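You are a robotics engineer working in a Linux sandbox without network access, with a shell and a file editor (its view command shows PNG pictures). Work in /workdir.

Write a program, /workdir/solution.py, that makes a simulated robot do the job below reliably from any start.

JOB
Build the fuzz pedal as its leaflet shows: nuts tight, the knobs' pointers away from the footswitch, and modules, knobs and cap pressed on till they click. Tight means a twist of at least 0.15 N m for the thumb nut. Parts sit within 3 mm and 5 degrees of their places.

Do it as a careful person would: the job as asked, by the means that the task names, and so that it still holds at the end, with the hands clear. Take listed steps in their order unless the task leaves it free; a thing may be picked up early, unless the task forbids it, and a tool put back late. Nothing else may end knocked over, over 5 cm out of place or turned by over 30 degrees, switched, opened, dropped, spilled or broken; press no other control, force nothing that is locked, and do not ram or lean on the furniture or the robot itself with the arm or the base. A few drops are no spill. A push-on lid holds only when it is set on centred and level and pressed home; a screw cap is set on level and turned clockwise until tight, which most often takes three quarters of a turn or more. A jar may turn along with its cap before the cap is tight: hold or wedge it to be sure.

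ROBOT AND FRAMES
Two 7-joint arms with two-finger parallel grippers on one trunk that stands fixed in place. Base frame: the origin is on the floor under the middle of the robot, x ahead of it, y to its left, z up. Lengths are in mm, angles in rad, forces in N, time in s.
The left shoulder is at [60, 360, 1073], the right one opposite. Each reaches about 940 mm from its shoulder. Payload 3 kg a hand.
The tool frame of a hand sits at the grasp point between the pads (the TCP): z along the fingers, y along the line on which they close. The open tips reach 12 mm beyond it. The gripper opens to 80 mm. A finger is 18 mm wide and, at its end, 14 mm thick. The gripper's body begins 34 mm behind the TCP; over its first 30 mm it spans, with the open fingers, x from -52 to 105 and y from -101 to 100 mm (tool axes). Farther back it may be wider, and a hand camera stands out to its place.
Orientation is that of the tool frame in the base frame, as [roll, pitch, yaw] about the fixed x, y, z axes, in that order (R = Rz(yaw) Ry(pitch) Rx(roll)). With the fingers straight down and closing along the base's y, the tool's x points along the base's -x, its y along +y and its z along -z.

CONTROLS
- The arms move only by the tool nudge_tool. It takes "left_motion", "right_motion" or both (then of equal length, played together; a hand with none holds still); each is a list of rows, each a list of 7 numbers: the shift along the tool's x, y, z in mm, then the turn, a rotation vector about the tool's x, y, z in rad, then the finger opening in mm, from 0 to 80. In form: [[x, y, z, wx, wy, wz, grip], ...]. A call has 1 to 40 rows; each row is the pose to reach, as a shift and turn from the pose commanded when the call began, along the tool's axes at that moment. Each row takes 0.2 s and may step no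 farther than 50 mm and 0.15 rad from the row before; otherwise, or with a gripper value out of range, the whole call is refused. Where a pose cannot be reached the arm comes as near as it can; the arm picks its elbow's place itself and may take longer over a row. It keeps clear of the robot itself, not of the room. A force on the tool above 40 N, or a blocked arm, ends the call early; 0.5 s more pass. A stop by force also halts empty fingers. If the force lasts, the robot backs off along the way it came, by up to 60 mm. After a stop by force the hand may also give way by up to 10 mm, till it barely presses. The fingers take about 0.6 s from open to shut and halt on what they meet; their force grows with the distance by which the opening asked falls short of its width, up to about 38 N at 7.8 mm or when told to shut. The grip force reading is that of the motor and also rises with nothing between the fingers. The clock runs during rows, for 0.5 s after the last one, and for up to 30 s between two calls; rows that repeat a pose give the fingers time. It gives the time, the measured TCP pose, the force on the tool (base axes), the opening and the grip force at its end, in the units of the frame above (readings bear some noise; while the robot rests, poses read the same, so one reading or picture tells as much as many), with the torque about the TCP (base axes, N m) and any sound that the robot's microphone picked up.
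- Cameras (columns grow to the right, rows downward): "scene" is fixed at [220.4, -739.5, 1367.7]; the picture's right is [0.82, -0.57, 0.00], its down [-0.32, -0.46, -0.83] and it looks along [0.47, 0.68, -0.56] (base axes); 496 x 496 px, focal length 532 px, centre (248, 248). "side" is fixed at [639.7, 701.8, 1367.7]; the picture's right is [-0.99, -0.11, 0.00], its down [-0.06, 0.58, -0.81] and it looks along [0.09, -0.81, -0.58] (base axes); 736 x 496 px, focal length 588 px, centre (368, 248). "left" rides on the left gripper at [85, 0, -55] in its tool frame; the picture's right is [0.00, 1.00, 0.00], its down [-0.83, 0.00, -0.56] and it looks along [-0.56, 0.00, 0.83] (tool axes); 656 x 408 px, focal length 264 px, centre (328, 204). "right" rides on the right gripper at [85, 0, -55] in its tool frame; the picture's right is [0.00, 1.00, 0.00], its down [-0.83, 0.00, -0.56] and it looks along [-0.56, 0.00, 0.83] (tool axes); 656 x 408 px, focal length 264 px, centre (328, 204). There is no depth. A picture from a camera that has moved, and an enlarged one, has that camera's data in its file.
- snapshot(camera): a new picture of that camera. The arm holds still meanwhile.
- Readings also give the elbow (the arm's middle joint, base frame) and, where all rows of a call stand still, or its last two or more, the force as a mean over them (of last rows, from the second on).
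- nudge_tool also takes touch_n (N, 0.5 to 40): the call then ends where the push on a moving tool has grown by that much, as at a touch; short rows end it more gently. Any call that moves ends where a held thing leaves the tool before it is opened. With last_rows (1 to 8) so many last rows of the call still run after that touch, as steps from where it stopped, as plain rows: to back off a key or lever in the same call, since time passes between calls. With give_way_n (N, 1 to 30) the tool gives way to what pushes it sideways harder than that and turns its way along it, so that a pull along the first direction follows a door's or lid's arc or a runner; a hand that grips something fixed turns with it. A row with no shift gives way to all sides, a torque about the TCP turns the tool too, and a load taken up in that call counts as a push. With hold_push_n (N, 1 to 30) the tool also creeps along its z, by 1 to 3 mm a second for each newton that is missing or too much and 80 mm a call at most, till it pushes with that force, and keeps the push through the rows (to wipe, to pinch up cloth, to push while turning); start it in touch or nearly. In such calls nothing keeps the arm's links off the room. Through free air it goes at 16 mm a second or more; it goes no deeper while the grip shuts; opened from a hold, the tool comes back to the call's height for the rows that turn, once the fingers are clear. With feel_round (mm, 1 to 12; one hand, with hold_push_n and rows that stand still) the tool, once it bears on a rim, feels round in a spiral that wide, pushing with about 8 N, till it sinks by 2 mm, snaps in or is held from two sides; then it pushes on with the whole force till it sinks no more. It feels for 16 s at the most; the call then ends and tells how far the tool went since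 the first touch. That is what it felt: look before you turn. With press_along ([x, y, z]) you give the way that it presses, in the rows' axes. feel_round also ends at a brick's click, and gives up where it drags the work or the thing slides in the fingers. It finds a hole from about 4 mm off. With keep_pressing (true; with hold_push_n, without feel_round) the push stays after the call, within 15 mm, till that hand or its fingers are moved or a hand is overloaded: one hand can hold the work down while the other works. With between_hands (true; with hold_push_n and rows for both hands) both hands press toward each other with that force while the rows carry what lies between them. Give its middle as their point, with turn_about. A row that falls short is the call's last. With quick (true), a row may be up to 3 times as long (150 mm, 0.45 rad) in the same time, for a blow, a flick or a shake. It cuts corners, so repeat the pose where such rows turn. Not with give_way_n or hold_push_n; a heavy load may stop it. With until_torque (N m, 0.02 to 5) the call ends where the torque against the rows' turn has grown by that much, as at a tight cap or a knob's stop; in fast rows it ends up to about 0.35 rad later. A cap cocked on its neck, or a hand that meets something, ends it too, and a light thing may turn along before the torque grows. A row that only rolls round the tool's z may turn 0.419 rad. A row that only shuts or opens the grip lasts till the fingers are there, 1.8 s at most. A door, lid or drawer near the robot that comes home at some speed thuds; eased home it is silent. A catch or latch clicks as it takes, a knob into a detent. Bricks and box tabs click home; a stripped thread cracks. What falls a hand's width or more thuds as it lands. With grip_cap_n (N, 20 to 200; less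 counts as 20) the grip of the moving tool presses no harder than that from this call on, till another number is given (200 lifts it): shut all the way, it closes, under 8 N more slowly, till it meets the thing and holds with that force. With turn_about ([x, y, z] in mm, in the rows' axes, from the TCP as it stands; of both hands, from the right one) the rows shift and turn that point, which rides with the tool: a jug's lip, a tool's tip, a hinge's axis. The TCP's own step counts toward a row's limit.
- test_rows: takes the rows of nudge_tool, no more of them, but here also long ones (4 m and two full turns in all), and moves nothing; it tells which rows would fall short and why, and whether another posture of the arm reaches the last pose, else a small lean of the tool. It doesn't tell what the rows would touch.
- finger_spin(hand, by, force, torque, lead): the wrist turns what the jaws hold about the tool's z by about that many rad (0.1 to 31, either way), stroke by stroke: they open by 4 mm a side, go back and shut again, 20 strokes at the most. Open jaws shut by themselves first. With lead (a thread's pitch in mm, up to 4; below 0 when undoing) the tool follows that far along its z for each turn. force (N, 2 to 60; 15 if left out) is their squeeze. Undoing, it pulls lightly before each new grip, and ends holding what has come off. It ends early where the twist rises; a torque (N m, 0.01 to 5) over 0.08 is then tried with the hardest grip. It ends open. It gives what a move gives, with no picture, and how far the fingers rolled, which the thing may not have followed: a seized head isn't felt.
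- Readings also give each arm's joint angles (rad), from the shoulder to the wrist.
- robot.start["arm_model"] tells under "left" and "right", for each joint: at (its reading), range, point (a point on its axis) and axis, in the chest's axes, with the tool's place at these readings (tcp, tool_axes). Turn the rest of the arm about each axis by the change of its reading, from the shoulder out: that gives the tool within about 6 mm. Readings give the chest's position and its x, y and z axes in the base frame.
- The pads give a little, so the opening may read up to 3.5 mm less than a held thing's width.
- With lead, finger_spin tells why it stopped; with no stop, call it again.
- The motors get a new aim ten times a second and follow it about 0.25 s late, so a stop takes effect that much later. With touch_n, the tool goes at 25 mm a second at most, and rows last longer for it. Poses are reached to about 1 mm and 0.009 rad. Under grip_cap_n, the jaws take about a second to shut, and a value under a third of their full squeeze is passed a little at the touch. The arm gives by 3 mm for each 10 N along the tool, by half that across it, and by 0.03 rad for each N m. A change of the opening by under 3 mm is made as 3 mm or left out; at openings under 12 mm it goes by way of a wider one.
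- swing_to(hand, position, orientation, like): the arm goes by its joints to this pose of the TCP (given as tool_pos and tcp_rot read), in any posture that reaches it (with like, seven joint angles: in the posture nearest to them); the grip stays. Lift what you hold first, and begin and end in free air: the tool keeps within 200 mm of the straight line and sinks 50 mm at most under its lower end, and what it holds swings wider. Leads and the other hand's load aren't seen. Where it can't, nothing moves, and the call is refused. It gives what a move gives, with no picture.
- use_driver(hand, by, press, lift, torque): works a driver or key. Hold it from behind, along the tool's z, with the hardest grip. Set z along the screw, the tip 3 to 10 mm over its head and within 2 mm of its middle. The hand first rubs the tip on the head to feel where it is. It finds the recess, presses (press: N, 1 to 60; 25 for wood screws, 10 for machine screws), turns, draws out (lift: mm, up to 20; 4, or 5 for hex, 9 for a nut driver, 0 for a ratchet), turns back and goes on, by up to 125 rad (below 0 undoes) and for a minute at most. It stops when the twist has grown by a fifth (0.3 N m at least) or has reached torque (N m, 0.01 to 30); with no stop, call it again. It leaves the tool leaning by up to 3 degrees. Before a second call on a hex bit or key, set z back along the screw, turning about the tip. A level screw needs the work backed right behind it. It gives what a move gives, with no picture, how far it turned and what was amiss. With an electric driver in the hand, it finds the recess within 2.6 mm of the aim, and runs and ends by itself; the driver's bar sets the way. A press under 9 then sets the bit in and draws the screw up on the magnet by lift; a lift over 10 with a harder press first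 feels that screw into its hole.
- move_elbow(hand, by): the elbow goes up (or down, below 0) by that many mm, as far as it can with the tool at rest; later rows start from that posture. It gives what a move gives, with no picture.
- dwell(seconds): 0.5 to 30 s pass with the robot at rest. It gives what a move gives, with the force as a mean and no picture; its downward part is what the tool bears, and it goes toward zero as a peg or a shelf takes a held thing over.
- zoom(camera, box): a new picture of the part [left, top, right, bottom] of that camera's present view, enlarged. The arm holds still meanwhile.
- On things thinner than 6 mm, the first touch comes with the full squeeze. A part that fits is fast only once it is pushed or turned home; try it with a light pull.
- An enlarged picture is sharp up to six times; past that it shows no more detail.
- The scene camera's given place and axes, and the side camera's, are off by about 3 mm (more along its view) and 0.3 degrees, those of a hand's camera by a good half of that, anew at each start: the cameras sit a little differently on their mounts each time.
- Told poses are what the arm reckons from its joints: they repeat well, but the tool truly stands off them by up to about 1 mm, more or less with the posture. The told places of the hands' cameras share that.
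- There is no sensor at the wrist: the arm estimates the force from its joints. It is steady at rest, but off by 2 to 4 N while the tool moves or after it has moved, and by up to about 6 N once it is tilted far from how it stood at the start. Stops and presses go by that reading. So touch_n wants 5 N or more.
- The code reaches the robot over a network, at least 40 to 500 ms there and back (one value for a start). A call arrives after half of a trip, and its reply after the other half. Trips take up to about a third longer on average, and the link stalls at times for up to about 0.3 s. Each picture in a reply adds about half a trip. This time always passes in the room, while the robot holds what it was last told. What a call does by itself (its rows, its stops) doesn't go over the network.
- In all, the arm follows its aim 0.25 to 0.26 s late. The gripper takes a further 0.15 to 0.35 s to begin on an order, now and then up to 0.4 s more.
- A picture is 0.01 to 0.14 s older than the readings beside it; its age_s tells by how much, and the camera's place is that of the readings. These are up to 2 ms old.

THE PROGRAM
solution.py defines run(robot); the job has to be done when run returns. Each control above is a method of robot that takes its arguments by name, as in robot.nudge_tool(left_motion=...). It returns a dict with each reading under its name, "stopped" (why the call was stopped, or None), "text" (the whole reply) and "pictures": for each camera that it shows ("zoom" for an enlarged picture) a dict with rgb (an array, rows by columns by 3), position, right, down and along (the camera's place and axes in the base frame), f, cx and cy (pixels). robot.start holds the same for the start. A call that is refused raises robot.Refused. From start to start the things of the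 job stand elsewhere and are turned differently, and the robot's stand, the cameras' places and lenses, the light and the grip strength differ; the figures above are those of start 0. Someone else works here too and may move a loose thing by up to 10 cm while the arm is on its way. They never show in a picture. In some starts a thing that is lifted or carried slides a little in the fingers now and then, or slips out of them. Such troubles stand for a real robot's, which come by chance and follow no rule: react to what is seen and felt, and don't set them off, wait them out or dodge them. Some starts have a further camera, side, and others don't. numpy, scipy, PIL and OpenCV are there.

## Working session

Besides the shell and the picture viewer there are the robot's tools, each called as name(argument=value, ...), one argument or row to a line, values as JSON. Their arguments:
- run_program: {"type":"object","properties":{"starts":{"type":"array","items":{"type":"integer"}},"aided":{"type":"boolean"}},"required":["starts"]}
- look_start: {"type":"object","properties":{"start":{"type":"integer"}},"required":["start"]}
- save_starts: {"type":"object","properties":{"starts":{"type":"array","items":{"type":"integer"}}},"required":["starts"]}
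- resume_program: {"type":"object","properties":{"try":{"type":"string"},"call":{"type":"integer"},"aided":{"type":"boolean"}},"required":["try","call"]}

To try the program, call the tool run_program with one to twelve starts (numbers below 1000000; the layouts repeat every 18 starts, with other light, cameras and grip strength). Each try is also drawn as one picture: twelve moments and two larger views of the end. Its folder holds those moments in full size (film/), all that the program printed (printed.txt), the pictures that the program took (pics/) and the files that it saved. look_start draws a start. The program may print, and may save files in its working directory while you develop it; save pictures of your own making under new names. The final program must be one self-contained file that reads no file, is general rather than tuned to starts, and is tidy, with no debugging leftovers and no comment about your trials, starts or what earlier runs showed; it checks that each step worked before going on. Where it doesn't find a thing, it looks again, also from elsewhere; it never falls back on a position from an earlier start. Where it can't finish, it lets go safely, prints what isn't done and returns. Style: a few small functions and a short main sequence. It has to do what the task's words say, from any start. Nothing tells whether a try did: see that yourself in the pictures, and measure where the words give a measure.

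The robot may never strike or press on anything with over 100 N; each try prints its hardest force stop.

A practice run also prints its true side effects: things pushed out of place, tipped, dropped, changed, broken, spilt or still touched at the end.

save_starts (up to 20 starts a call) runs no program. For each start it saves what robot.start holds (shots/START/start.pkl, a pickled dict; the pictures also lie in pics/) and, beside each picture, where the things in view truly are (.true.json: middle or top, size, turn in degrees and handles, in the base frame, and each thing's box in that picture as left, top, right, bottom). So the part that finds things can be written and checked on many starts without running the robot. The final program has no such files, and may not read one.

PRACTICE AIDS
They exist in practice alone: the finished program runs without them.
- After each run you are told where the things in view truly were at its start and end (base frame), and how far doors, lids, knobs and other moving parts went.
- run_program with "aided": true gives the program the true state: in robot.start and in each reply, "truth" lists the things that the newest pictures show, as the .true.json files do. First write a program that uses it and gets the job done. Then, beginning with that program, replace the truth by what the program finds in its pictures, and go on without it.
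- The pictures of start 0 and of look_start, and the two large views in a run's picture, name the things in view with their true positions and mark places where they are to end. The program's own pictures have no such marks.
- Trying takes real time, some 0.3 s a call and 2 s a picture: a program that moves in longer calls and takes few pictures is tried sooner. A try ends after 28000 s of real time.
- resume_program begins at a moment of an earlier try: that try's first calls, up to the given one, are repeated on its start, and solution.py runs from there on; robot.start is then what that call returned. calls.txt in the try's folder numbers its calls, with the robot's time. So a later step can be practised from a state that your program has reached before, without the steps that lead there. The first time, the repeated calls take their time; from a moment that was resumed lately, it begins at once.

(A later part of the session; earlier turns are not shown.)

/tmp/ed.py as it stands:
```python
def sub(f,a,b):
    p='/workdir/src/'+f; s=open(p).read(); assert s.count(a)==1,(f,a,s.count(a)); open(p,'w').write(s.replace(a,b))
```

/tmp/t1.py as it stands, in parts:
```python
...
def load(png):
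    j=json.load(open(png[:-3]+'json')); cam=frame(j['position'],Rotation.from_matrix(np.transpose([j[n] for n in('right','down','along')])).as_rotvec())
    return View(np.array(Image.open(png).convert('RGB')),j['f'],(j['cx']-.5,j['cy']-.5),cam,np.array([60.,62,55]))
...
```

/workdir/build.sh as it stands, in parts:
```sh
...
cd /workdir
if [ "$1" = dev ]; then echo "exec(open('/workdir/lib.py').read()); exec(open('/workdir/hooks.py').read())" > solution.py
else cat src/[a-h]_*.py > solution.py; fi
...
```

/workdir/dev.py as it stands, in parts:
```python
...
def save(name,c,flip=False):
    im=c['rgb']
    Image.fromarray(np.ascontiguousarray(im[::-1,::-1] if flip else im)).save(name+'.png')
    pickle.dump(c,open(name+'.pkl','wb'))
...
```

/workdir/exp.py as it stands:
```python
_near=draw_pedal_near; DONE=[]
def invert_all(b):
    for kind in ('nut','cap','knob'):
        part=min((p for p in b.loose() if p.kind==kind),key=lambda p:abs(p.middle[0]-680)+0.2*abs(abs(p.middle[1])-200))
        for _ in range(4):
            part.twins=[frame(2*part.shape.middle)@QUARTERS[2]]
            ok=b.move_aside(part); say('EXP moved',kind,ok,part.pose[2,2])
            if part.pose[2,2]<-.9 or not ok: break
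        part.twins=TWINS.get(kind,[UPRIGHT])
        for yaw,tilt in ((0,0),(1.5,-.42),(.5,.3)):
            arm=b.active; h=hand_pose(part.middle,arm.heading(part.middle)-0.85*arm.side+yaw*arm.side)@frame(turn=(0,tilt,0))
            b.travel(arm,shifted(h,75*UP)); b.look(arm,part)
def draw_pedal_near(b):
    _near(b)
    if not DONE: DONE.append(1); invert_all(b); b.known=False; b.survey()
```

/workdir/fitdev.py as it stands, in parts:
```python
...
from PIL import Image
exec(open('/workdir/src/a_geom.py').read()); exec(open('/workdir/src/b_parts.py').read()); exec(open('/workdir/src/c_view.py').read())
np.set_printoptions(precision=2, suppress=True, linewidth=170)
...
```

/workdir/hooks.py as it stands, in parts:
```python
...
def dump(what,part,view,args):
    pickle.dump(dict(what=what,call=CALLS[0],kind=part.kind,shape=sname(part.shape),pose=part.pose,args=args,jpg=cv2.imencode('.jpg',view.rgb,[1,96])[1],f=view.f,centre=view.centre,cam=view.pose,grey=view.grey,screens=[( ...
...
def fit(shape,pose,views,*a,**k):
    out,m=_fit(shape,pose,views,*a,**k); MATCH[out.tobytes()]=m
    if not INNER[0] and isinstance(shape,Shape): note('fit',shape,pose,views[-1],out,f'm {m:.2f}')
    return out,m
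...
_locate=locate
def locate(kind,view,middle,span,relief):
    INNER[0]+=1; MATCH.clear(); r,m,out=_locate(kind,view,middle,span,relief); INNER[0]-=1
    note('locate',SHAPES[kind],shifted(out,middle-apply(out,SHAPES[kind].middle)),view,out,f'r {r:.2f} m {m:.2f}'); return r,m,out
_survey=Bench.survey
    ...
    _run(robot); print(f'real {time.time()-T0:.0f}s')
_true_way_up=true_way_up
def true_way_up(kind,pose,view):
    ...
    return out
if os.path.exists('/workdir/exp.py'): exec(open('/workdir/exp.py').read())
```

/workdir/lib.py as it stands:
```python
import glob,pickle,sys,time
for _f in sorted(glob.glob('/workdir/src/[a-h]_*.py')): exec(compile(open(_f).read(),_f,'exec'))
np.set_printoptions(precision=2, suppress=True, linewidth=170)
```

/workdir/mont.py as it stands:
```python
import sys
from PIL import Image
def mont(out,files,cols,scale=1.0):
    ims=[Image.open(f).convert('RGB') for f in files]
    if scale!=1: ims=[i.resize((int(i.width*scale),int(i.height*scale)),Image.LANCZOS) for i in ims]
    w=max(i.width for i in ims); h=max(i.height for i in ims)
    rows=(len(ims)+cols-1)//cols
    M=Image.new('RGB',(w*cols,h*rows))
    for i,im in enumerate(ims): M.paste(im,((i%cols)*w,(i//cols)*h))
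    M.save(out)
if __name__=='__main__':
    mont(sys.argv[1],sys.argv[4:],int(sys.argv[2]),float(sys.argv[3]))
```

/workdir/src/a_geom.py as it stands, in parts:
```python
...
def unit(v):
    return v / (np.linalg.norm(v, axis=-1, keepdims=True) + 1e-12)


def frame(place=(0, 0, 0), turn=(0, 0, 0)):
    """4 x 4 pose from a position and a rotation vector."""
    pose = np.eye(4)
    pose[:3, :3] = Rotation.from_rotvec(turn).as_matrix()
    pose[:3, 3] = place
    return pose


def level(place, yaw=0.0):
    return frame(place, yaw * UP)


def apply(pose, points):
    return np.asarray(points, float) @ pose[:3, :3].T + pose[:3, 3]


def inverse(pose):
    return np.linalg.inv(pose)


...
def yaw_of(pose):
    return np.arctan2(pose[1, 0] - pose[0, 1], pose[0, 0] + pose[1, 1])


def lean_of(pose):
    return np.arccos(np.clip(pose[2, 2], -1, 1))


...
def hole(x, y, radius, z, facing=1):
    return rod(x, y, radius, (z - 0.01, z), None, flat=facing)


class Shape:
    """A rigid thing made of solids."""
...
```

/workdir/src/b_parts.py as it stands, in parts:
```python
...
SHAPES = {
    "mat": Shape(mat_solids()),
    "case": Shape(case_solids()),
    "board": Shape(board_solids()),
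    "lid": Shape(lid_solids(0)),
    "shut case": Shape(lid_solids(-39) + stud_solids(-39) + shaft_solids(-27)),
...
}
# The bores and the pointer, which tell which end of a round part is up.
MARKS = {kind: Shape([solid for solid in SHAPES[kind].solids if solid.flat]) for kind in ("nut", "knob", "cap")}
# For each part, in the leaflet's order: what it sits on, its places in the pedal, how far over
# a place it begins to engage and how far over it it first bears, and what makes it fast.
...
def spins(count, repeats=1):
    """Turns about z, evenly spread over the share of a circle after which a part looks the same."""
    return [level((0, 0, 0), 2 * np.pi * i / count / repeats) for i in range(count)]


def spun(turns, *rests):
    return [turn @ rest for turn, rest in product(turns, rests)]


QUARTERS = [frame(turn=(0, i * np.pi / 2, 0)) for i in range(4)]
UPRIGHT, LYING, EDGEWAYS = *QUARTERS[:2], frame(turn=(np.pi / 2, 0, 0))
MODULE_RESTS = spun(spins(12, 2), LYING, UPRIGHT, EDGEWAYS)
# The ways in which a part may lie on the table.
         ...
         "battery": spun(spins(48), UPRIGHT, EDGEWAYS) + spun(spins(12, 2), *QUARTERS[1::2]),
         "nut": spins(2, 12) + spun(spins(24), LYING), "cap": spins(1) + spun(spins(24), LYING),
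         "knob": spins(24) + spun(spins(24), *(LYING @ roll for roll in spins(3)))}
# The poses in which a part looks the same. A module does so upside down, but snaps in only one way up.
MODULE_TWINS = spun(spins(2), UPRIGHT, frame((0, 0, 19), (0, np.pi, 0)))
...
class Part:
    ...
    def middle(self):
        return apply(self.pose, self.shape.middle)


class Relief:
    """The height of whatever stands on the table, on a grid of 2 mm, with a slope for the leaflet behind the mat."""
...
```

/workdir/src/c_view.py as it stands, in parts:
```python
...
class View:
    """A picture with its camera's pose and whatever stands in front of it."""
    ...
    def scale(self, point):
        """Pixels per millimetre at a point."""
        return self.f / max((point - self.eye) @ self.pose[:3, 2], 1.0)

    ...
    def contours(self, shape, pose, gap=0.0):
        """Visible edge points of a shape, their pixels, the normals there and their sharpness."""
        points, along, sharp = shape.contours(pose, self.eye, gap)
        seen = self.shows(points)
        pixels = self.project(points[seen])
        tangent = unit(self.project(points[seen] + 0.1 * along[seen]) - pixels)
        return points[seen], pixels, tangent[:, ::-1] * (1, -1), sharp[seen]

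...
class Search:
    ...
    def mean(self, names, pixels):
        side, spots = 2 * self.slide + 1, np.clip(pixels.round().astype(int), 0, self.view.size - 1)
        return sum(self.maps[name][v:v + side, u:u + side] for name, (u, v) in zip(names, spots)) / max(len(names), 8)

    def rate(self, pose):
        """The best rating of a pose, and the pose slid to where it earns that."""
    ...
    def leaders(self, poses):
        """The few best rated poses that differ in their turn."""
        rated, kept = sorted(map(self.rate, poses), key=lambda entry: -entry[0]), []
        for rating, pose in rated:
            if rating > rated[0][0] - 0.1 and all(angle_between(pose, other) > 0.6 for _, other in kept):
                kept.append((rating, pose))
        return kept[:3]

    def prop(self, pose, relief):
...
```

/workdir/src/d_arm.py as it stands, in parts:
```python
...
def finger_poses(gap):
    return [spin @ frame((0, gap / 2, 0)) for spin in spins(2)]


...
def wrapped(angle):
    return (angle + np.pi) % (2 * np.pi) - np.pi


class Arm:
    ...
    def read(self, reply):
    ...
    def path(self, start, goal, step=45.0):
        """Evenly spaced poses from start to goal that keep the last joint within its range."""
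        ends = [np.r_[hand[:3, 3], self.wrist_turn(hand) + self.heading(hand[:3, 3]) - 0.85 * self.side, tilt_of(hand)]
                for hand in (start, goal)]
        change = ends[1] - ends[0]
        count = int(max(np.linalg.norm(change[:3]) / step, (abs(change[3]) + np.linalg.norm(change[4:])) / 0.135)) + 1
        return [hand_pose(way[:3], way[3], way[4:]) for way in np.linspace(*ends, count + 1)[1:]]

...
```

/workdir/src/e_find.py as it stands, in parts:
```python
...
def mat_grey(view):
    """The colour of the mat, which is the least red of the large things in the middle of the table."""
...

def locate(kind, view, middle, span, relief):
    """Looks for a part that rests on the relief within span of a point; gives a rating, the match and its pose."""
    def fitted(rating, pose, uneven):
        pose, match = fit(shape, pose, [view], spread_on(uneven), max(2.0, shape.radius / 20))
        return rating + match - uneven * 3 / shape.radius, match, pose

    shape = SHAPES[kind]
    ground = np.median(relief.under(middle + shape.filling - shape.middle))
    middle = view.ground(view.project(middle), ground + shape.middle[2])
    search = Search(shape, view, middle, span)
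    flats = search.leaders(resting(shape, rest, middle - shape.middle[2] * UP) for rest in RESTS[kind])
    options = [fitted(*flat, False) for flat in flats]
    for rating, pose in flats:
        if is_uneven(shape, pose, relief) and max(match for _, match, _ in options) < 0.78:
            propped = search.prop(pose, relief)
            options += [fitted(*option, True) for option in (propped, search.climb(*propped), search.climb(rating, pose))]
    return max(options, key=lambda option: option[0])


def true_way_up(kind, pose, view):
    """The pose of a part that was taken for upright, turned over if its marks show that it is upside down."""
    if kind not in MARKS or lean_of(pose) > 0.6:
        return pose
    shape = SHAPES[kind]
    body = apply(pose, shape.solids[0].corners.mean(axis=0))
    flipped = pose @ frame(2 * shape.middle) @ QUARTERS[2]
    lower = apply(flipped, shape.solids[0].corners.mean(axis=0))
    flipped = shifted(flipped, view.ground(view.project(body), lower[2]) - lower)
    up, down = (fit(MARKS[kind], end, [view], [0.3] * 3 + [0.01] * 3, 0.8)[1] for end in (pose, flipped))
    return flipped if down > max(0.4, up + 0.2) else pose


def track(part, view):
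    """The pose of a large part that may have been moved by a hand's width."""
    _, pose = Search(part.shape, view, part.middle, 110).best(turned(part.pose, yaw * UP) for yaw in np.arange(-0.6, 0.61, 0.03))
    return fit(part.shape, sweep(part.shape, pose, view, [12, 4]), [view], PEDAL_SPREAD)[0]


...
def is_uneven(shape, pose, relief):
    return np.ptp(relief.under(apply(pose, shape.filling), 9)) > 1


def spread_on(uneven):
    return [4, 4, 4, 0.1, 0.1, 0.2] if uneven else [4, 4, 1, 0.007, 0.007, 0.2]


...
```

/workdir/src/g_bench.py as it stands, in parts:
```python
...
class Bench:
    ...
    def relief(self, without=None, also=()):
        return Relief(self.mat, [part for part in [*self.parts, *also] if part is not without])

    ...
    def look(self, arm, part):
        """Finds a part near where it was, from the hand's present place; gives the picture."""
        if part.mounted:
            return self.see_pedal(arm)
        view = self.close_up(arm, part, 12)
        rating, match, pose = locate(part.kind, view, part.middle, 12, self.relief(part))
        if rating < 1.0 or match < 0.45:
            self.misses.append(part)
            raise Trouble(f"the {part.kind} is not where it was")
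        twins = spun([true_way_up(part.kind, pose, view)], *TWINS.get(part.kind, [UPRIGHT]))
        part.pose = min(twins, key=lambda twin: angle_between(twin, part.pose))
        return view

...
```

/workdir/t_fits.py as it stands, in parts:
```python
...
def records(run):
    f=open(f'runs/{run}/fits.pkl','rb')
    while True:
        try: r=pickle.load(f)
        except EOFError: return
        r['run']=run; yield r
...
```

```bash
cd /workdir; for r in 044_start20 044_start26; do echo == $r; grep -E "EXP|WAY|TROUBLE|locate (cap|nut)|TOOK.*aside" runs/$r/log.txt | awk '{n=substr($1,2)+0} n>60 && n<150' | sed -E 's/ +/ /g; s/ d \[[^]]*\] \[[^]]*\]//' | cut -c1-150; done; grep -E "WAY|locate knob|TROUBLE|\]    knob" runs/044_start26/log.txt | awk '{n=substr($1,2)+0} n>480 && n<540' | sed -E 's/ +/ /g; s/ d \[[^]]*\] \[[^]]*\]//' | cut -c1-150
```

```text
== 044_start20
[65 136s] locate nut r 2.18 m 0.82 [ 684.04 -250.75 746.79] yaw 19.2 lean 0.2 | T [ 0. -0.7 -0.7] yaw -176 tilt 0
[65 136s] WAY nut [1. 0.11] up | T [ 0. -0.7 -0.7] yaw -176 tilt 0
[71 145s] TOOK right w 24.2 cost 1.53 tilt 0.41 aside [ 678.14 -261.19 760.15] yaw 30.0 lean 90.0
[78 158s] EXP moved nut True -1.8325379599284897e-16
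[81 163s] locate nut r 2.01 m 0.70 [ 679.5 -240.6 758.08] yaw -91.3 lean 90.1 | T [ 0.4 3.9 -1.9] yaw -91 tilt 90
[81 163s] NO WAY
[81 163s] EXP moved nut False -0.0017085990691432086
[83 171s] locate nut r 2.13 m 0.83 [ 678.99 -258.37 758.8 ] yaw 89.0 lean 89.9 | T [ 0.1 -0.9 -1.2] yaw -91 tilt 90
[85 176s] locate nut r 1.90 m 0.81 [ 678.8 -257.9 759.38] yaw 89.3 lean 90.3 | T [-0.1 -0.4 -0.6] yaw -91 tilt 90
[87 180s] locate nut r 2.12 m 0.84 [ 678.84 -258.25 759.3 ] yaw 89.4 lean 90.1 | T [-0.1 -0.8 -0.7] yaw -91 tilt 90
[89 183s] locate cap r 1.87 m 0.88 [ 611.96 -352.19 746.77] yaw -1.8 lean 0.1 | T [-0. -1.2 -0.6] yaw 34 tilt 0
[89 183s] WAY cap [0. 0.] up | T [-0. -1.2 -0.6] yaw 34 tilt 0
[95 193s] TOOK right w 24.1 cost 1.69 tilt 0.42 aside [ 612.38 -362.97 759.97] yaw -15.0 lean 90.0
[102 206s] EXP moved cap True -1.5993181124592318e-16
[105 212s] locate cap r 1.32 m 0.67 [ 624.83 -352.93 758.76] yaw -150.4 lean 90.1 | T [ 0.1 -0.2 -1.3] yaw 28 tilt 85
[107 215s] locate cap r 1.29 m 0.54 [ 624.62 -353.44 758.39] yaw -150.5 lean 90.2 | T [-0.1 -0.7 -1.6] yaw 28 tilt 85
[113 224s] TOOK right w 24.1 cost 0.00 tilt 0.01 aside [ 623.78 -363.02 759.97] yaw 149.5 lean 90.0
[120 238s] EXP moved cap True -7.373249140084631e-20
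[124 247s] locate cap r 1.78 m 0.73 [ 612.2 -356.57 759.13] yaw -29.9 lean 89.9 | T [-0.1 -0.9 -0.9] yaw -32 tilt 85
[127 256s] locate cap r 1.02 m 0.25 [ 623.73 -353.87 760.09] yaw -139.5 lean 90.0 | T [0.7 0.8 0.1] yaw -32 tilt 85
[127 256s] TROUBLE the cap is not where it was attempt>move_aside>take>approach>look
== 044_start26
[79 148s] locate nut r 2.17 m 0.83 [609.11 175.59 748.12] yaw 14.4 lean 0.2 | T [ 0.1 -0.4 0.6] yaw 89 tilt 0
[79 148s] WAY nut [1. 0.18] up | T [ 0.1 -0.4 0.6] yaw 89 tilt 0
[85 157s] TOOK left w 24.2 cost 1.54 tilt 0.43 aside [596.96 172.15 759.46] yaw 120.0 lean 90.0
[92 173s] EXP moved nut True -2.1466361395139526e-16
[96 190s] locate nut r 2.16 m 0.83 [601.14 174.25 759.44] yaw 29.8 lean 90.2 | T [-0.2 -0.5 -0.6] yaw -150 tilt 90
[99 198s] locate nut r 1.98 m 0.70 [617.29 183.93 758.82] yaw -149.2 lean 90.0 | T [ 4.7 2.6 -1.2] yaw -150 tilt 90
[102 206s] locate nut r 2.12 m 0.79 [601.06 173.98 759.04] yaw 29.6 lean 90.1 | T [-0.3 -0.8 -1. ] yaw -150 tilt 90
[102 206s] NO WAY
[102 206s] EXP moved nut False -0.0009572675043009764
[104 219s] locate nut r 2.18 m 0.84 [601.75 174.23 759.38] yaw 29.8 lean 90.5 | T [ 0.4 -0.5 -0.7] yaw -150 tilt 90
[106 223s] locate nut r 1.98 m 0.74 [601.96 174.8 759.26] yaw 30.3 lean 90.0 | T [ 0.6 0.1 -0.7] yaw -150 tilt 90
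[108 227s] locate nut r 2.04 m 0.78 [601.59 174.64 759.63] yaw 30.3 lean 89.9 | T [ 0.2 -0.1 -0.4] yaw -150 tilt 90
[112 254s] locate cap r 1.79 m 0.76 [602.55 -79.26 747.21] yaw -5.3 lean 0.2 | T [-0.5 -1.3 -0.2] yaw 1 tilt 0
[112 254s] WAY cap [0. 0.] up | T [-0.5 -1.3 -0.2] yaw 1 tilt 0
[118 263s] TOOK right w 24.1 cost 1.69 tilt 0.43 aside [ 598.65 -103.89 759.29] yaw -120.0 lean 90.0
[125 277s] EXP moved cap True -1.8325379599284897e-16
[130 289s] locate cap r 1.27 m 0.42 [ 594.37 -134.85 776.13] yaw -40.2 lean 95.1 | T [ -2.6 -20.2 15.5] yaw -58 tilt 85
[130 289s] TROUBLE the cap is not where it was attempt>move_aside>take>approach>look
[488 990s] locate knob r 1.93 m 0.98 [ 696.39 -292.02 742.94] yaw 125.9 lean 30.9 | T [ 0.1 -0.3 -0.9] yaw 130 tilt 29
[488 990s] WAY knob [1. 0.05] up | T [ 0.1 -0.3 -0.9] yaw 130 tilt 29
[491 998s] locate knob r 1.49 m 0.71 [ 693.35 -294.06 746.08] yaw 143.6 lean 17.2 | T [-1.9 -0.4 3. ] yaw 130 tilt 29
[491 998s] WAY knob [0.48 0.03] up | T [-1.9 -0.4 3. ] yaw 130 tilt 29
[494 1005s] locate knob r 1.97 m 0.93 [ 697.73 -288.65 742.28] yaw 124.1 lean 38.5 | T [ 0.9 2.3 -2.2] yaw 130 tilt 29
[497 1012s] locate knob r 1.40 m 0.41 [ 695.6 -298.83 740.81] yaw -147.7 lean 0.1 | T [-0.4 -2.8 -1.9] yaw 130 tilt 29
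[497 1012s] TROUBLE the knob is not where it was attempt>mount>put_in>fetch>take>approach>look
[513 1033s] knob [731.61 54.85 800.42] yaw -0.6 lean 0.2 True
[513 1033s] knob [731.18 12.85 800.49] yaw -0.6 lean 0.2 True
[513 1033s] knob [617.73 60.04 756.35] yaw 111.2 lean 97.6 
[517 1058s] locate knob r 1.48 m 0.90 [642.09 72.84 756.08] yaw -24.8 lean 90.4 | T [-91.6 25. -45. ] yaw 1 tilt 0
[517 1058s] NO WAY
[519 1064s] locate knob r 1.03 m 0.40 [642. 105.01 799.59] yaw 60.2 lean 90.1 | T [-98.3 49. -1.4] yaw 1 tilt 0
[519 1064s] TROUBLE the knob is not where it was attempt>mount>put_in>fetch>take>approach>look
[533 1078s] knob [731.73 54.82 800.43] yaw -0.6 lean 0.2 True
[533 1078s] knob [731.29 12.82 800.51] yaw -0.6 lean 0.2 True
[533 1078s] knob [ 598.58 -108.9 756.74] yaw -123.6 lean 89.9 
[536 1092s] locate knob r 1.21 m 0.32 [603.7 -94.99 756.65] yaw 29.3 lean 90.1 | T [-127.4 -117.3 -44.4] yaw 0 tilt 0
[536 1092s] TROUBLE the knob is not where it was attempt>mount>put_in>fetch>take>approach>look
```

```bash
cd /workdir; A=runs/044_start20/o; B=runs/044_start26/o; python mont.py v/a.jpg 3 0.66 $A/0081_nut.jpg $A/0083_nut.jpg $B/0099_nut.jpg $A/0105_cap.jpg $A/0107_cap.jpg $A/0124_cap.jpg $A/0127_cap.jpg $B/0130_cap.jpg $A/0590_cap.jpg $B/0488_knob.jpg $B/0491_knob.jpg $B/0497_knob.jpg $B/0517_knob.jpg $B/0536_knob.jpg $A/0609_cap.jpg
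```

```text
(no output)
```

View /workdir/v/a.jpg

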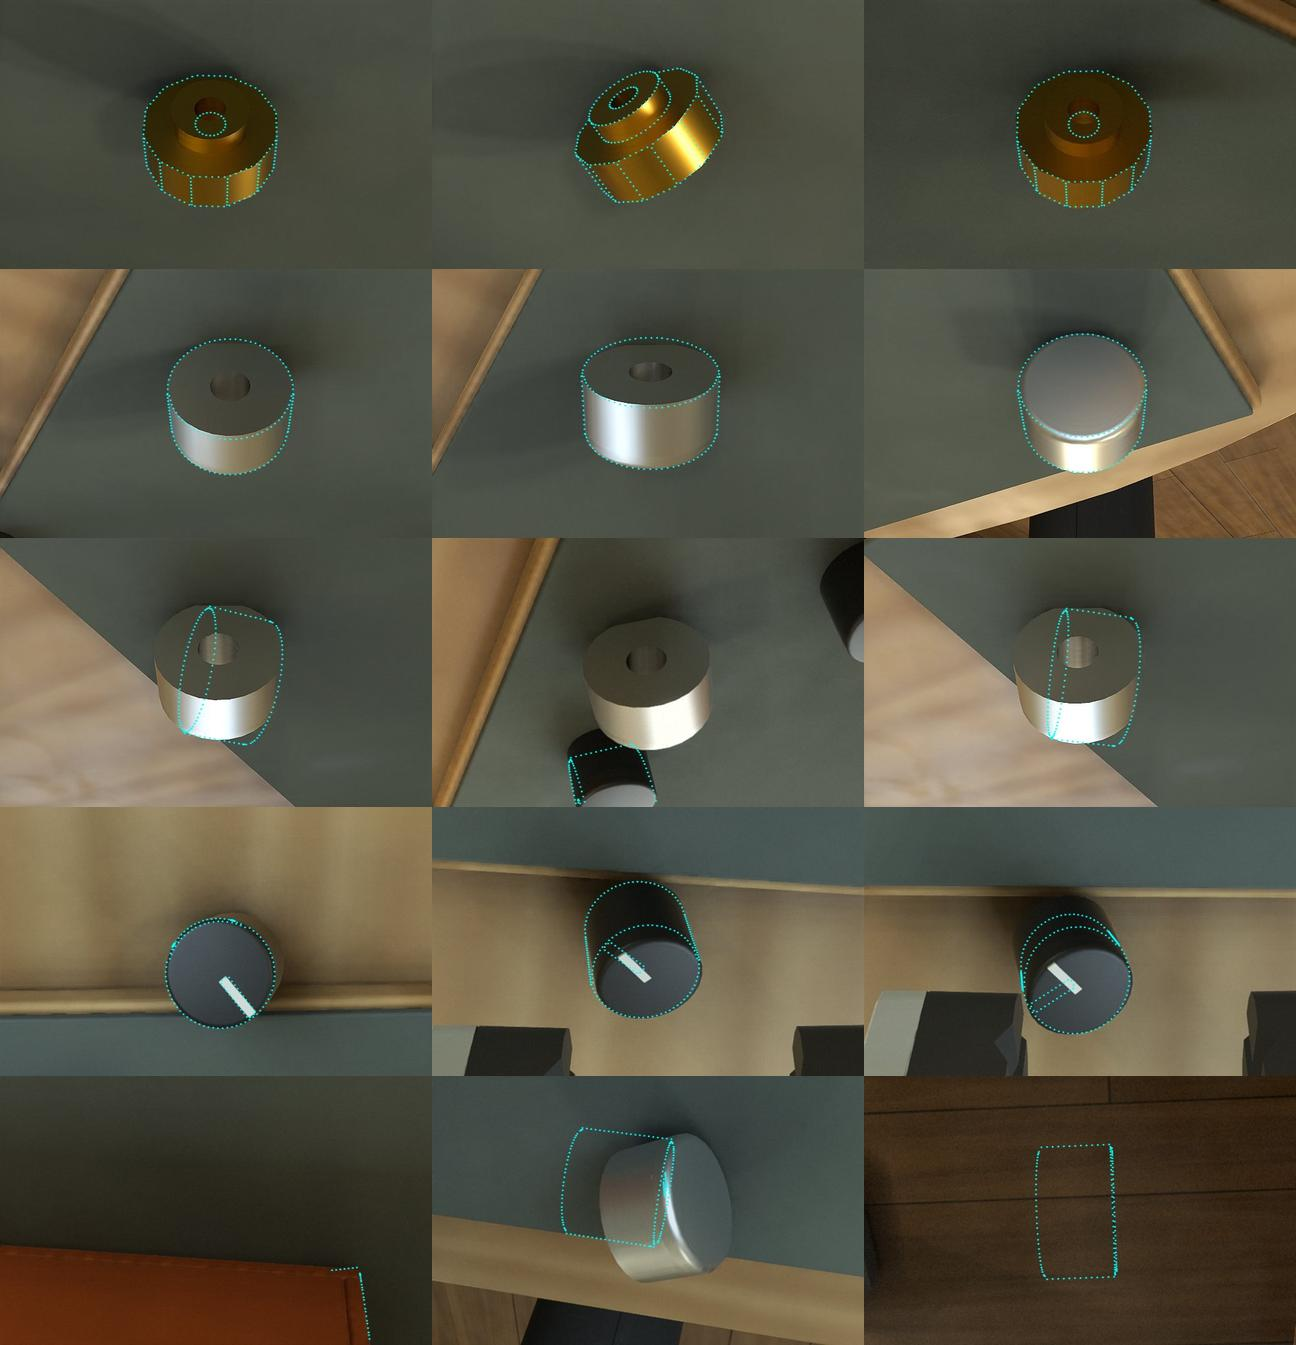

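```bash
cd /workdir; cat mk_looks.py t_fits.py; cat t_survey.py; ls runs | tr '\n' ' '
```

```text
exec(open('/workdir/lib.py').read())
import json,os
from PIL import Image
out=[]
num=r'\[\s*([-\d.]+)\s+([-\d.]+)\s+([-\d.]+)\s*\]'
for d in sorted(glob.glob('runs/03[689]_*')+glob.glob('runs/04*')):
    if not os.path.exists(d+'/log.txt'): continue
    zc=[int(l.split()[0]) for l in open(d+'/calls.txt') if l.strip().endswith('zoom')]; zp=sorted(glob.glob(d+'/pics/*_zoom.png'))
    if len(zc)!=len(zp): print('skip',d,len(zc),len(zp)); continue
    mat=None; prior={}; seen=False
    for l in open(d+'/log.txt'):
        c=int(l[1:].split()[0]) if l.startswith('[') else 0
        m=re.search(r'SURVEY mat '+num+r' yaw ([-\d.]+)',l)
        if m: mat=level(list(map(float,m.groups()[:3])),np.radians(float(m[4])))
        m=re.search(r'locate (\w+) r ([\d.]+) m ([\d.]+) '+num+r' yaw ([-\d.]+) lean ([-\d.]+) d '+num+r'.*\| T '+num+r' yaw (-?\d+) tilt (\d+)',l)
        if m and c in zc:
            g=m.groups(); kind=g[0]; f=list(map(float,g[1:])); tilt=f[-1]; T=np.array(f[10:13])
            if np.linalg.norm(T)>15: continue
            if kind in('board','lid') or tilt not in(0,90) or f[1]<.7:
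                j=json.load(open(zp[zc.index(c)][:-3]+'json')); out.append(dict(run=d[5:],call=c,kind=kind,m=f[1],png=zp[zc.index(c)],cam=j,mat=mat,origin=np.array(f[2:5]),yaw=f[5],lean=f[6],d=np.array(f[7:10]),T=T,tyaw=f[13],tilt=tilt))
pickle.dump(out,open('v/looks.pkl','wb')); print(len(out)); print(out[0]['cam'])
for o in out:
    if o['m']<.65 or abs(o['lean']-o['tilt'])>3: print(o['run'],o['call'],o['kind'],o['m'],o['lean'],o['tilt'],o['T'])
exec(open('/workdir/lib.py').read())
import os
KINDS={'nine volt battery':'battery','circuit board':'board','pedal lid':'lid','red clipping module':'red','yellow clipping module':'yellow','thumb nut':'nut','pedal knob':'knob','footswitch cap':'cap','pedal board':'mat','pedal case':'case'}
def records(run):
    f=open(f'runs/{run}/fits.pkl','rb')
    while True:
        try: r=pickle.load(f)
        except EOFError: return
        r['run']=run; yield r
def view_of(r):
    return View(cv2.imdecode(r['jpg'],1),r['f'],r['centre'],r['cam'],r['grey'],[(FINGER if a=='FINGER' else SHAPES[a],b) for a,b in r['screens']])
def part_of(r):
    p=Part(r['kind'],r['pose']); p.shape=SHAPES[r['shape']]; return p
def truth_of(r):
    ts=[t for t in r['truth'] or [] if KINDS.get(t['name'])==r['kind']]
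    return min(ts,key=lambda t:np.linalg.norm(r['pose'][:3,3]-t['centre'])) if ts else None
def err(r,pose):
    t=truth_of(r); mid=apply(pose,SHAPES[r['kind']].middle)
    return np.r_[(mid-t['centre'])[:2],np.degrees(wrapped(yaw_of(pose)-np.radians(t['yaw']+90)))]
exec(open('/workdir/fitdev.py').read()); exec(open('/workdir/src/e_find.py').read())
import time
for n in map(int,sys.argv[1:]):
    t0=time.time(); views=stitched(n); T=truth(n)
    mat=find_mat(views); known=[]; line=f'L{n} mat {mat.pose[:3,3].round(0)}'
    for kind in dict.fromkeys(KIT):
        k=KIT.count(kind); got=find_parts(kind,k,views,mat,known); line+=' '+kind[:4]
        for r,p in got[:k]:
            known.append(p); mid=p.middle; ts=[t for t in T if t['kind']==kind]; line+=f' {r:.2f}'
            if not ts: continue
            t=min(ts,key=lambda t:np.linalg.norm(mid-t['centre'])); e=np.linalg.norm((mid-t['centre'])[:2]); dy=(np.degrees(yaw_of(p.pose))-t['yaw']-90+180)%360-180
            ln=np.degrees(lean_of(p.pose))
            if e>6 or abs(ln-t['tilt'])>3 or (kind in('case','lid','board','battery','knob') and abs(dy)>10 and t['tilt']<45): line+=f" BAD(e{e:.0f} dy{dy:.0f} lean{ln:.0f}/{t['tilt']})"
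        if len(got)<k: line+=' MISSING'
        line+=f' [{got[k][0]:.2f}]' if len(got)>k else ''
    print(line,f'{time.time()-t0:.0f}s',flush=True)
    pickle.dump((mat.pose,[(p.kind,p.pose) for p in known]),open(f'v/found{n}.pkl','wb'))
    sheet('v/a.png',[draw(v,[(p.shape,p.pose) for p in known+[mat]],1) for v in views],1)
002_start0 003_start0 004_start0 005_start0 006_start0 007_start0 007_start6 007_start7 008_start26 009_start18 009_start19 009_start20 009_start21 009_start22 009_start23 009_start24 009_start25 009_start26 010_start27 010_start28 010_start29 010_start30 010_start31 010_start32 010_start33 010_start34 010_start35 011_start2 012_start2 013_start2 014_start2 015_start2 016_start2 017_start2 018_start2 019_start2 020_start2 021_start2 022_start2 023_start2 024_start2 025_start2 026_start2 027_start0 027_start2 028_start0 029_start0 030_start0 031_start0 032_start0 032_start11 032_start2 032_start7 032_start8 032_start9 033_start9 034_start0 035_start0 036_start36 036_start37 036_start38 036_start39 036_start40 036_start41 036_start42 036_start43 036_start44 036_start45 036_start46 036_start47 037_start36 038_start36 038_start37 038_start38 038_start44 038_start45 038_start47 038_start48 038_start49 038_start50 038_start51 038_start52 038_start53 039_start37 039_start39 039_start40 039_start41 039_start42 039_start43 039_start44 039_start45 039_start47 039_start48 039_start51 039_start53 040_start41 041_start41 042_start54 042_start55 042_start56 042_start57 042_start58 042_start59 042_start60 042_start61 042_start62 042_start63 042_start64 042_start65 043_start57 043_start61 044_start20 044_start26 
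```

```bash
cd /workdir; cat > /tmp/t2.py <<'EOF'
exec(open('/workdir/t_fits.py').read())
seen=set()
for run in ('044_start20','044_start26'):
  for r in records(run):
    for t in r['truth'] or []:
        k=(t['name'],t['tilt'])
        if k not in seen and t['name'] in('footswitch cap','thumb nut','pedal knob') and t['tilt'] in (0,29,85,90): seen.add(k); print(t)
EOF
python /tmp/t2.py; grep -h "locate" runs/0{36,38,39,4}*/log.txt | grep -oE "locate \w+|tilt [0-9]+$" | paste - - | sort | uniq -c | awk '{printf "%s:%s×%s ",$3,$5,$1}'
```

```text
{'name': 'thumb nut', 'centre': [684.0, -250.0, 754.0], 'size': [25.0, 25.0, 13.0], 'yaw': 94.0, 'tilt': 0, 'foot_top_z': [748.0, 761.0]}
{'name': 'pedal knob', 'centre': [610.0, -124.0, 756.0], 'size': [19.0, 19.0, 16.0], 'yaw': -173.0, 'tilt': 0, 'foot_top_z': [748.0, 764.0]}
{'name': 'footswitch cap', 'centre': [612.0, -351.0, 754.0], 'size': [24.0, 24.0, 13.0], 'yaw': -56.0, 'tilt': 0, 'foot_top_z': [748.0, 761.0]}
{'name': 'thumb nut', 'centre': [679.0, -251.0, 760.0], 'size': [25.0, 25.0, 13.0], 'yaw': 179.0, 'tilt': 90, 'foot_top_z': [743.0, 776.0]}
{'name': 'footswitch cap', 'centre': [618.0, -359.0, 760.0], 'size': [24.0, 24.0, 13.0], 'yaw': -122.0, 'tilt': 85, 'foot_top_z': [743.0, 776.0]}
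{'name': 'pedal knob', 'centre': [696.0, -295.0, 751.0], 'size': [19.0, 19.0, 16.0], 'yaw': 38.0, 'tilt': 29, 'foot_top_z': [738.0, 764.0]}
battery:board×1 battery:0×13 battery:11×1 board:0×12 board:10×2 board:5×1 board:7×1 cap:0×11 knob:0×16 lid:0×11 lid:5×2 nut:0×40 red:0×15 red:180×15 red:90×32 yellow:0×14 yellow:180×8 yellow:90×28 0:×1 0:battery×10 0:board×32 0:cap×31 0:knob×103 0:lid×30 0:nut×66 0:red×39 0:yellow×34 10:board×3 11:red×1 165:board×1 180:red×17 180:yellow×17 28:cap×1 28:knob×3 29:knob×4 47:battery×2 47:nut×4 5:board×1 5:nut×7 7:board×1 7:red×2 8:red×2 85:battery×2 85:cap×8 85:red×1 87:knob×2 9:board×4 90:battery×20 90:cap×8 90:knob×1 90:nut×12 90:red×31 90:yellow×51 
```

```bash
cd /workdir; cat > /tmp/e5.py <<'EOF'
exec(open('/tmp/ed.py').read())
s=open('/workdir/src/e_find.py').read(); a=s.index('def true_way_up'); b=s.index('def track(')
open('/workdir/src/e_find.py','w').write(s[:a]+s[b:])
sub('g_bench.py','spun([true_way_up(part.kind, pose, view)], ','spun([pose], ')
sub('b_parts.py','''# The bores and the pointer, which tell which end of a round part is up.
MARKS = {kind: Shape([solid for solid in SHAPES[kind].solids if solid.flat]) for kind in ("nut", "knob", "cap")}
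''','''# The mouths of the bores, by which the ends of a round part are told apart.
BORES = {kind: Shape([solid for solid in SHAPES[kind].solids if solid.flat and not solid.colour])
         for kind in ("nut", "knob", "cap")}
''')
sub('b_parts.py','''QUARTERS = [frame(turn=(0, i * np.pi / 2, 0)) for i in range(4)]
UPRIGHT, LYING, EDGEWAYS = *QUARTERS[:2], frame(turn=(np.pi / 2, 0, 0))
''','''UPRIGHT, LYING, INVERTED, _ = QUARTERS = [frame(turn=(0, i * np.pi / 2, 0)) for i in range(4)]
EDGEWAYS = frame(turn=(np.pi / 2, 0, 0))
''')
sub('b_parts.py','''         "nut": spins(2, 12) + spun(spins(24), LYING), "cap": spins(1) + spun(spins(24), LYING),
         "knob": spins(24) + spun(spins(24), *(LYING @ roll for roll in spins(3)))}
''','''         "nut": spun(spins(3, 12), UPRIGHT, INVERTED) + spun(spins(24), LYING),
         "knob": [INVERTED] + spun(spins(24), UPRIGHT, *spun([LYING], *spins(3))),
         "cap": [UPRIGHT, INVERTED] + spun(spins(24), frame(turn=(0, np.radians(95), 0)))}
''')
sub('c_view.py','''        """The few best rated poses that differ in their turn."""''','''        """The few best rated poses that differ in their turn, and the best one that has its ends swapped."""''')
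sub('c_view.py','''        return kept[:3]
''','''        swapped = [entry for entry in rated if lean_of(inverse(entry[1]) @ rated[0][1]) > 2.8]
        return kept[:3] + swapped[:1]
''')
sub('e_find.py','''def locate(kind, view, middle, span, relief):
    """Looks for a part that rests on the relief within span of a point; gives a rating, the match and its pose."""
    def fitted(rating, pose, uneven):
        pose, match = fit(shape, pose, [view], spread_on(uneven), max(2.0, shape.radius / 20))
        return rating + match - uneven * 3 / shape.radius, match, pose
''','''def bore_merit(kind, pose, view):
    """Positive where a bore that faces the camera is seen, negative where it is missing."""
    if kind not in BORES or len(view.contours(BORES[kind], pose)[0]) < 8:
        return 0
    _, match = fit(BORES[kind], pose, [view], [0.3] * 3 + [0.01] * 3, 0.8)
    return (match - 0.4) * min(0.5, abs(unit(view.eye - pose[:3, 3]) @ pose[:3, 2]))


def locate(kind, view, middle, span, relief, expected=None):
    """Looks for a part that rests on the relief within span of a point; gives a rating, the match and its pose."""
    def fitted(rating, pose, uneven):
        pose, match = fit(shape, pose, [view], spread_on(uneven), max(2.0, shape.radius / 20))
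        return rating + match + bore_merit(kind, pose, view) - uneven * 3 / shape.radius, match, pose
''')
sub('e_find.py','''    for rating, pose in flats:
        if is_uneven''','''    if expected is not None:
        options.append(fitted(*search.rate(expected), is_uneven(shape, expected, relief)))
    for rating, pose in flats:
        if is_uneven''')
sub('g_bench.py','part.middle, 12, self.relief(part))','part.middle, 12, self.relief(part), part.pose)')
EOF
python /tmp/e5.py
python - <<'EOF'
s=open('/workdir/hooks.py').read()
a=s.index('_true_way_up=true_way_up'); b=s.index("if os.path.exists('/workdir/exp.py')")
s=s[:a]+s[b:]
s=s.replace("""def locate(kind,view,middle,span,relief):
    INNER[0]+=1; MATCH.clear(); r,m,out=_locate(kind,view,middle,span,relief); INNER[0]-=1
""","""def locate(kind,view,middle,span,relief,expected=None):
    INNER[0]+=1; MATCH.clear(); r,m,out=_locate(kind,view,middle,span,relief,expected); INNER[0]-=1
    if expected is not None: dump('look',Part(kind,expected),view,(cv2.imencode('.png',((relief.heights-700)*20).clip(0,60000).astype(np.uint16))[1],out))
""")
s=s.replace("f'r {r:.2f} m {m:.2f}'); return r,m,out","f'r {r:.2f} m {m:.2f} z {out[:3,2].round(1)}'); return r,m,out")
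open('/workdir/hooks.py','w').write(s)
s=open('/workdir/mk_looks.py').read()
s=s.replace("if kind in('board','lid') or tilt not in(0,90) or f[1]<.7:","if kind in('board','lid') or tilt not in(0,90) or f[1]<.7 or kind in('cap','nut','knob') and (tilt or c%3==0):").replace("if np.linalg.norm(T)>15","if np.linalg.norm(T)>(30 if kind=='cap' else 15)")
s=s[:s.index('for o in out:')]
open('/workdir/mk_looks.py','w').write(s)
EOF
python mk_looks.py | cut -c1-100
cat > t_loc.py <<'EOF'
exec(open('/workdir/t_fits.py').read())
from PIL import Image
from multiprocessing import Pool
if os.environ.get('X'): exec(open(os.environ['X']).read())
def overlay(view,shape,pose,k=1.0):
    im=cv2.resize(view.rgb,None,fx=k,fy=k,interpolation=cv2.INTER_CUBIC)
    _,px,n,sharp=view.contours(shape,pose,4/view.scale(apply(pose,shape.middle)))
    for p,s in zip(px,sharp): cv2.circle(im,tuple(int(round(x)) for x in ((p+0.5)*k-0.5)*16),12,(0,255,255) if s else (255,0,255),-1,cv2.LINE_AA,4)
    return im
def view_at(o):
    j=o['cam']; cam=frame(j['position'],Rotation.from_matrix(np.transpose([j[n] for n in('right','down','along')])).as_rotvec())
    v=View(np.array(Image.open(o['png']).convert('RGB')),j['f'],(j['cx']-.5,j['cy']-.5),cam,None)
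    v.grey=next(records(o['run']))['grey'] if os.path.exists(f"runs/{o['run']}/fits.pkl") else mat_grey(v)
    v.screens=[(FINGER,cam@inverse(MOUNT)@p) for p in finger_poses({'board':20,'lid':16}.get(o['kind'],28))]
    return v
def true_of(o):
    sh=SHAPES[o['kind']]
    if o['lean']<45: return apply(level(o['origin'],np.radians(o['yaw'])),sh.middle)-o['T']
    return o['origin']+sh.middle[2]*np.array([np.cos(np.radians(o['yaw'])),np.sin(np.radians(o['yaw'])),0])-o['T']
def one(o):
    cv2.setNumThreads(1); v=view_at(o); sh=SHAPES[o['kind']]; t0=time.time()
    true=true_of(o); rel=Relief(Part('mat',o['mat']),[])
    r,m,p=locate(o['kind'],v,true+np.random.default_rng(o['call']).uniform(-3,3,3),12,rel)
    Image.fromarray(overlay(v,sh,p)).save(f"v/loc/{o['kind']}_{o['run'][:3]}_{o['run'][-2:]}_{o['call']}.jpg")
    return o['run'],o['call'],o['kind'],f"was {o['m']} r {r:.2f} m {m:.2f} lean {np.degrees(lean_of(p)):.1f}/{o['tilt']} dyaw {np.degrees(wrapped(yaw_of(p)-np.radians(o['tyaw']))):.0f}",(apply(p,sh.middle)-true).round(1),m,abs(np.degrees(lean_of(p))-o['tilt']),time.time()-t0,o['tilt']
if __name__=='__main__':
    os.makedirs('v/loc',exist_ok=True)
    L=[o for o in pickle.load(open('v/looks.pkl','rb')) if o['tilt']!=180 and not o['run'].startswith('036') and o['kind'] in sys.argv[1].split(',')]
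    out=Pool(2).map(one,L); print(len(out),'mean m',np.mean([o[5] for o in out]).round(3),'dt',np.mean([o[7] for o in out]).round(1))
    for o in out:
        if o[5]<.65 or o[6]>3 or np.abs(o[4]).max()>3.5 or o[8]>45 and len(sys.argv)>2: print(*o[:5])
EOF
python t_loc.py nut,cap,knob all
```

```text
skip runs/040_start41 41 21
skip runs/041_start41 54 34
286
{'position': [741.7, 205.6, 910.3], 'right': [-0.0049, 0.9954, -0.0958], 'down': [0.833, 0.0572, 0.5
104 mean m 0.789 dt 0.1
038_start52 366 knob was 0.74 r 1.71 m 0.62 lean 0.1/0.0 dyaw 12 [ 1.  -0.4 -2.1]
039_start40 459 cap was 0.81 r 1.78 m 0.79 lean 0.1/0.0 dyaw -62 [ 1.   0.  -4.1]
039_start44 388 knob was 0.48 r 2.02 m 0.98 lean 31.1/28.0 dyaw -4 [ 4.  -0.9 -1.1]
039_start44 408 knob was 0.49 r 1.90 m 0.92 lean 29.2/28.0 dyaw 2 [ 3.6  1.2 -4.3]
039_start44 428 knob was 0.49 r 2.02 m 0.98 lean 30.9/28.0 dyaw -4 [ 4.2 -0.9 -1.1]
039_start44 448 knob was 0.49 r 2.04 m 0.99 lean 31.7/28.0 dyaw 0 [ 3.1 -1.  -0.2]
039_start45 485 knob was 0.93 r 2.19 m 0.94 lean 90.0/87.0 dyaw -8 [-1.  -0.6 -0.6]
039_start45 488 knob was 0.81 r 1.70 m 0.81 lean 90.0/87.0 dyaw -8 [ 0.   2.3 -0.7]
039_start48 516 knob was 0.91 r 2.03 m 0.91 lean 0.1/0.0 dyaw -0 [-1.7  3.6  0.8]
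043_start57 429 knob was 0.92 r 2.06 m 0.92 lean 0.4/0.0 dyaw -1 [3.9 0.7 2.4]
043_start61 513 knob was 0.82 r 1.97 m 0.82 lean 0.3/0.0 dyaw 1 [ 0.3 -1.   3.8]
044_start20 81 nut was 0.7 r 2.24 m 0.70 lean 90.0/90.0 dyaw -180 [ 2.5 -0.4 -1.7]
044_start20 83 nut was 0.83 r 2.37 m 0.82 lean 89.9/90.0 dyaw 180 [ 2.  -1.9 -1.3]
044_start20 85 nut was 0.81 r 2.14 m 0.81 lean 90.3/90.0 dyaw -180 [-0.9 -2.4 -0.7]
044_start20 87 nut was 0.84 r 2.21 m 0.84 lean 90.0/90.0 dyaw -180 [ 1.  -2.7 -0.8]
044_start20 105 cap was 0.67 r 1.32 m 0.66 lean 95.0/85.0 dyaw -178 [ 1.  -2.1 -1.2]
044_start20 107 cap was 0.54 r 1.48 m 0.66 lean 95.1/85.0 dyaw -178 [ 1.2 -2.4 -1.4]
044_start20 124 cap was 0.73 r 1.64 m 0.63 lean 94.9/85.0 dyaw 1 [ 1.9  0.6 -0.2]
044_start20 127 cap was 0.25 r 1.00 m 0.22 lean 95.0/85.0 dyaw 106 [-1.8 -5.3  0.1]
044_start20 429 nut was 0.79 r 2.39 m 0.79 lean 89.9/90.0 dyaw -180 [ 2.5 -0.6 -1. ]
044_start20 446 nut was 0.8 r 2.37 m 0.80 lean 90.1/90.0 dyaw -179 [-0.8 -2.1 -1.3]
044_start20 590 cap was 0.2 r 1.02 m 0.22 lean 95.0/85.0 dyaw 105 [-1.2 -4.9  0.3]
044_start20 627 cap was 0.24 r 1.03 m 0.23 lean 95.0/85.0 dyaw -107 [-0.1 -0.6  0.6]
044_start20 664 cap was 0.24 r 1.04 m 0.23 lean 95.0/85.0 dyaw 105 [-0.8 -5.3  0. ]
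044_start26 96 nut was 0.83 r 2.48 m 0.84 lean 90.2/90.0 dyaw 180 [-0.9 -2.6 -0.4]
044_start26 99 nut was 0.7 r 2.08 m 0.71 lean 90.0/90.0 dyaw -179 [ 1.4  2.4 -0.1]
044_start26 102 nut was 0.79 r 2.34 m 0.79 lean 90.0/90.0 dyaw 180 [-0.8 -2.9 -0.2]
044_start26 104 nut was 0.84 r 2.25 m 0.84 lean 90.5/90.0 dyaw 180 [ 2.4 -1.4 -0.6]
044_start26 106 nut was 0.74 r 2.20 m 0.73 lean 90.0/90.0 dyaw -180 [1.6 2.  0. ]
044_start26 108 nut was 0.78 r 2.12 m 0.77 lean 89.9/90.0 dyaw -180 [ 2.4  0.1 -0.5]
044_start26 130 cap was 0.42 r 1.29 m 0.35 lean 94.9/85.0 dyaw -92 [  7.5 -21.   -1. ]
044_start26 383 nut was 0.79 r 2.33 m 0.79 lean 90.0/90.0 dyaw 179 [-1.  -2.8 -0.2]
044_start26 488 knob was 0.98 r 1.97 m 0.99 lean 31.0/29.0 dyaw -3 [-0.3 -7.1 -0.6]
044_start26 491 knob was 0.71 r 1.61 m 0.81 lean 21.0/29.0 dyaw 45 [-0.9 -1.5  4.4]
044_start26 494 knob was 0.93 r 2.01 m 0.96 lean 38.5/29.0 dyaw -5 [-0.5 -4.9 -4.1]
044_start26 497 knob was 0.41 r 1.47 m 0.45 lean 0.1/29.0 dyaw 6 [ 0.5 -5.3 -3.3]
```

```bash
cd /workdir; sed -i 's/np.radians(95)/np.radians(85)/' src/b_parts.py; cat > /tmp/t3.py <<'EOF'
exec(open('/workdir/t_loc.py').read().split("if __name__")[0])
L=[o for o in pickle.load(open('v/looks.pkl','rb')) if o['kind']=='cap' and not o['run'].startswith('036')]
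V=[(o,view_at(o)) for o in L]
def test(solids,name):
    SHAPES['cap']=Shape(solids); BORES['cap']=Shape([solids[-1]]); res=[]
    for o,v in V:
        r,m,p=locate('cap',v,true_of(o),12,Relief(Part('mat',o['mat']),[])); res.append((o['tilt'],m,r))
    res=np.array(res); print(name,'up',res[res[:,0]==0,1].mean().round(3),'edge',res[res[:,0]>0,1].round(2),res[res[:,0]>0,2].mean().round(2))
for r0,r1,h,rd in [(12.05,12.05,13.2,1),(11,12.05,13.2,1),(11,12.2,13.2,1),(11,12.2,13.2,.5),(11.2,12.2,13.2,.7),(11.4,12.2,13.2,1),(11,12.2,13,.7)]:
    test([rod(0,0,r0,(0,h),'pale',rd,top=r1),hole(0,0,3.7,0,-1)],(r0,r1,h,rd))
for r0,r1,r2,h1,h in [(11,12,10.9,12,13.2),(11,12,11.2,12,13.1),(11,12,11,11.5,13)]:
    test([rod(0,0,r0,(0,h1),'pale',0,top=r1),rod(0,0,r1,(h1,h),None,0,top=r2),hole(0,0,3.7,0,-1)],(r0,r1,r2,h1,h))
EOF
python /tmp/t3.py; python mont.py v/a.jpg 2 1 runs/044_start20/o/0107_cap.jpg runs/044_start26/o/0536_knob.jpg
```

```text
(12.05, 12.05, 13.2, 1) up 0.739 edge [0.26 0.67 0.71 0.25 0.53 0.59 0.63 0.19] 1.3
(11, 12.05, 13.2, 1) up 0.537 edge [0.15 0.42 0.68 0.21 0.25 0.25 0.26 0.18] 1.14
(11, 12.2, 13.2, 1) up 0.52 edge [0.17 0.41 0.66 0.25 0.24 0.27 0.24 0.24] 1.14
(11, 12.2, 13.2, 0.5) up 0.552 edge [0.28 0.36 0.61 0.34 0.32 0.36 0.36 0.3 ] 1.2
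(11.2, 12.2, 13.2, 0.7) up 0.568 edge [0.24 0.41 0.65 0.25 0.26 0.33 0.31 0.16] 1.15
(11.4, 12.2, 13.2, 1) up 0.599 edge [0.16 0.47 0.71 0.26 0.26 0.45 0.19 0.18] 1.16
(11, 12.2, 13, 0.7) up 0.545 edge [0.25 0.31 0.62 0.14 0.28 0.33 0.33 0.26] 1.13
(11, 12, 10.9, 12, 13.2) up 0.669 edge [0.28 0.55 0.25 0.5  0.33 0.34 0.33 0.43] 1.23
(11, 12, 11.2, 12, 13.1) up 0.695 edge [0.29 0.47 0.58 0.35 0.34 0.46 0.34 0.46] 1.28
(11, 12, 11, 11.5, 13) up 0.661 edge [0.5  0.52 0.26 0.54 0.35 0.49 0.55 0.55] 1.37
```

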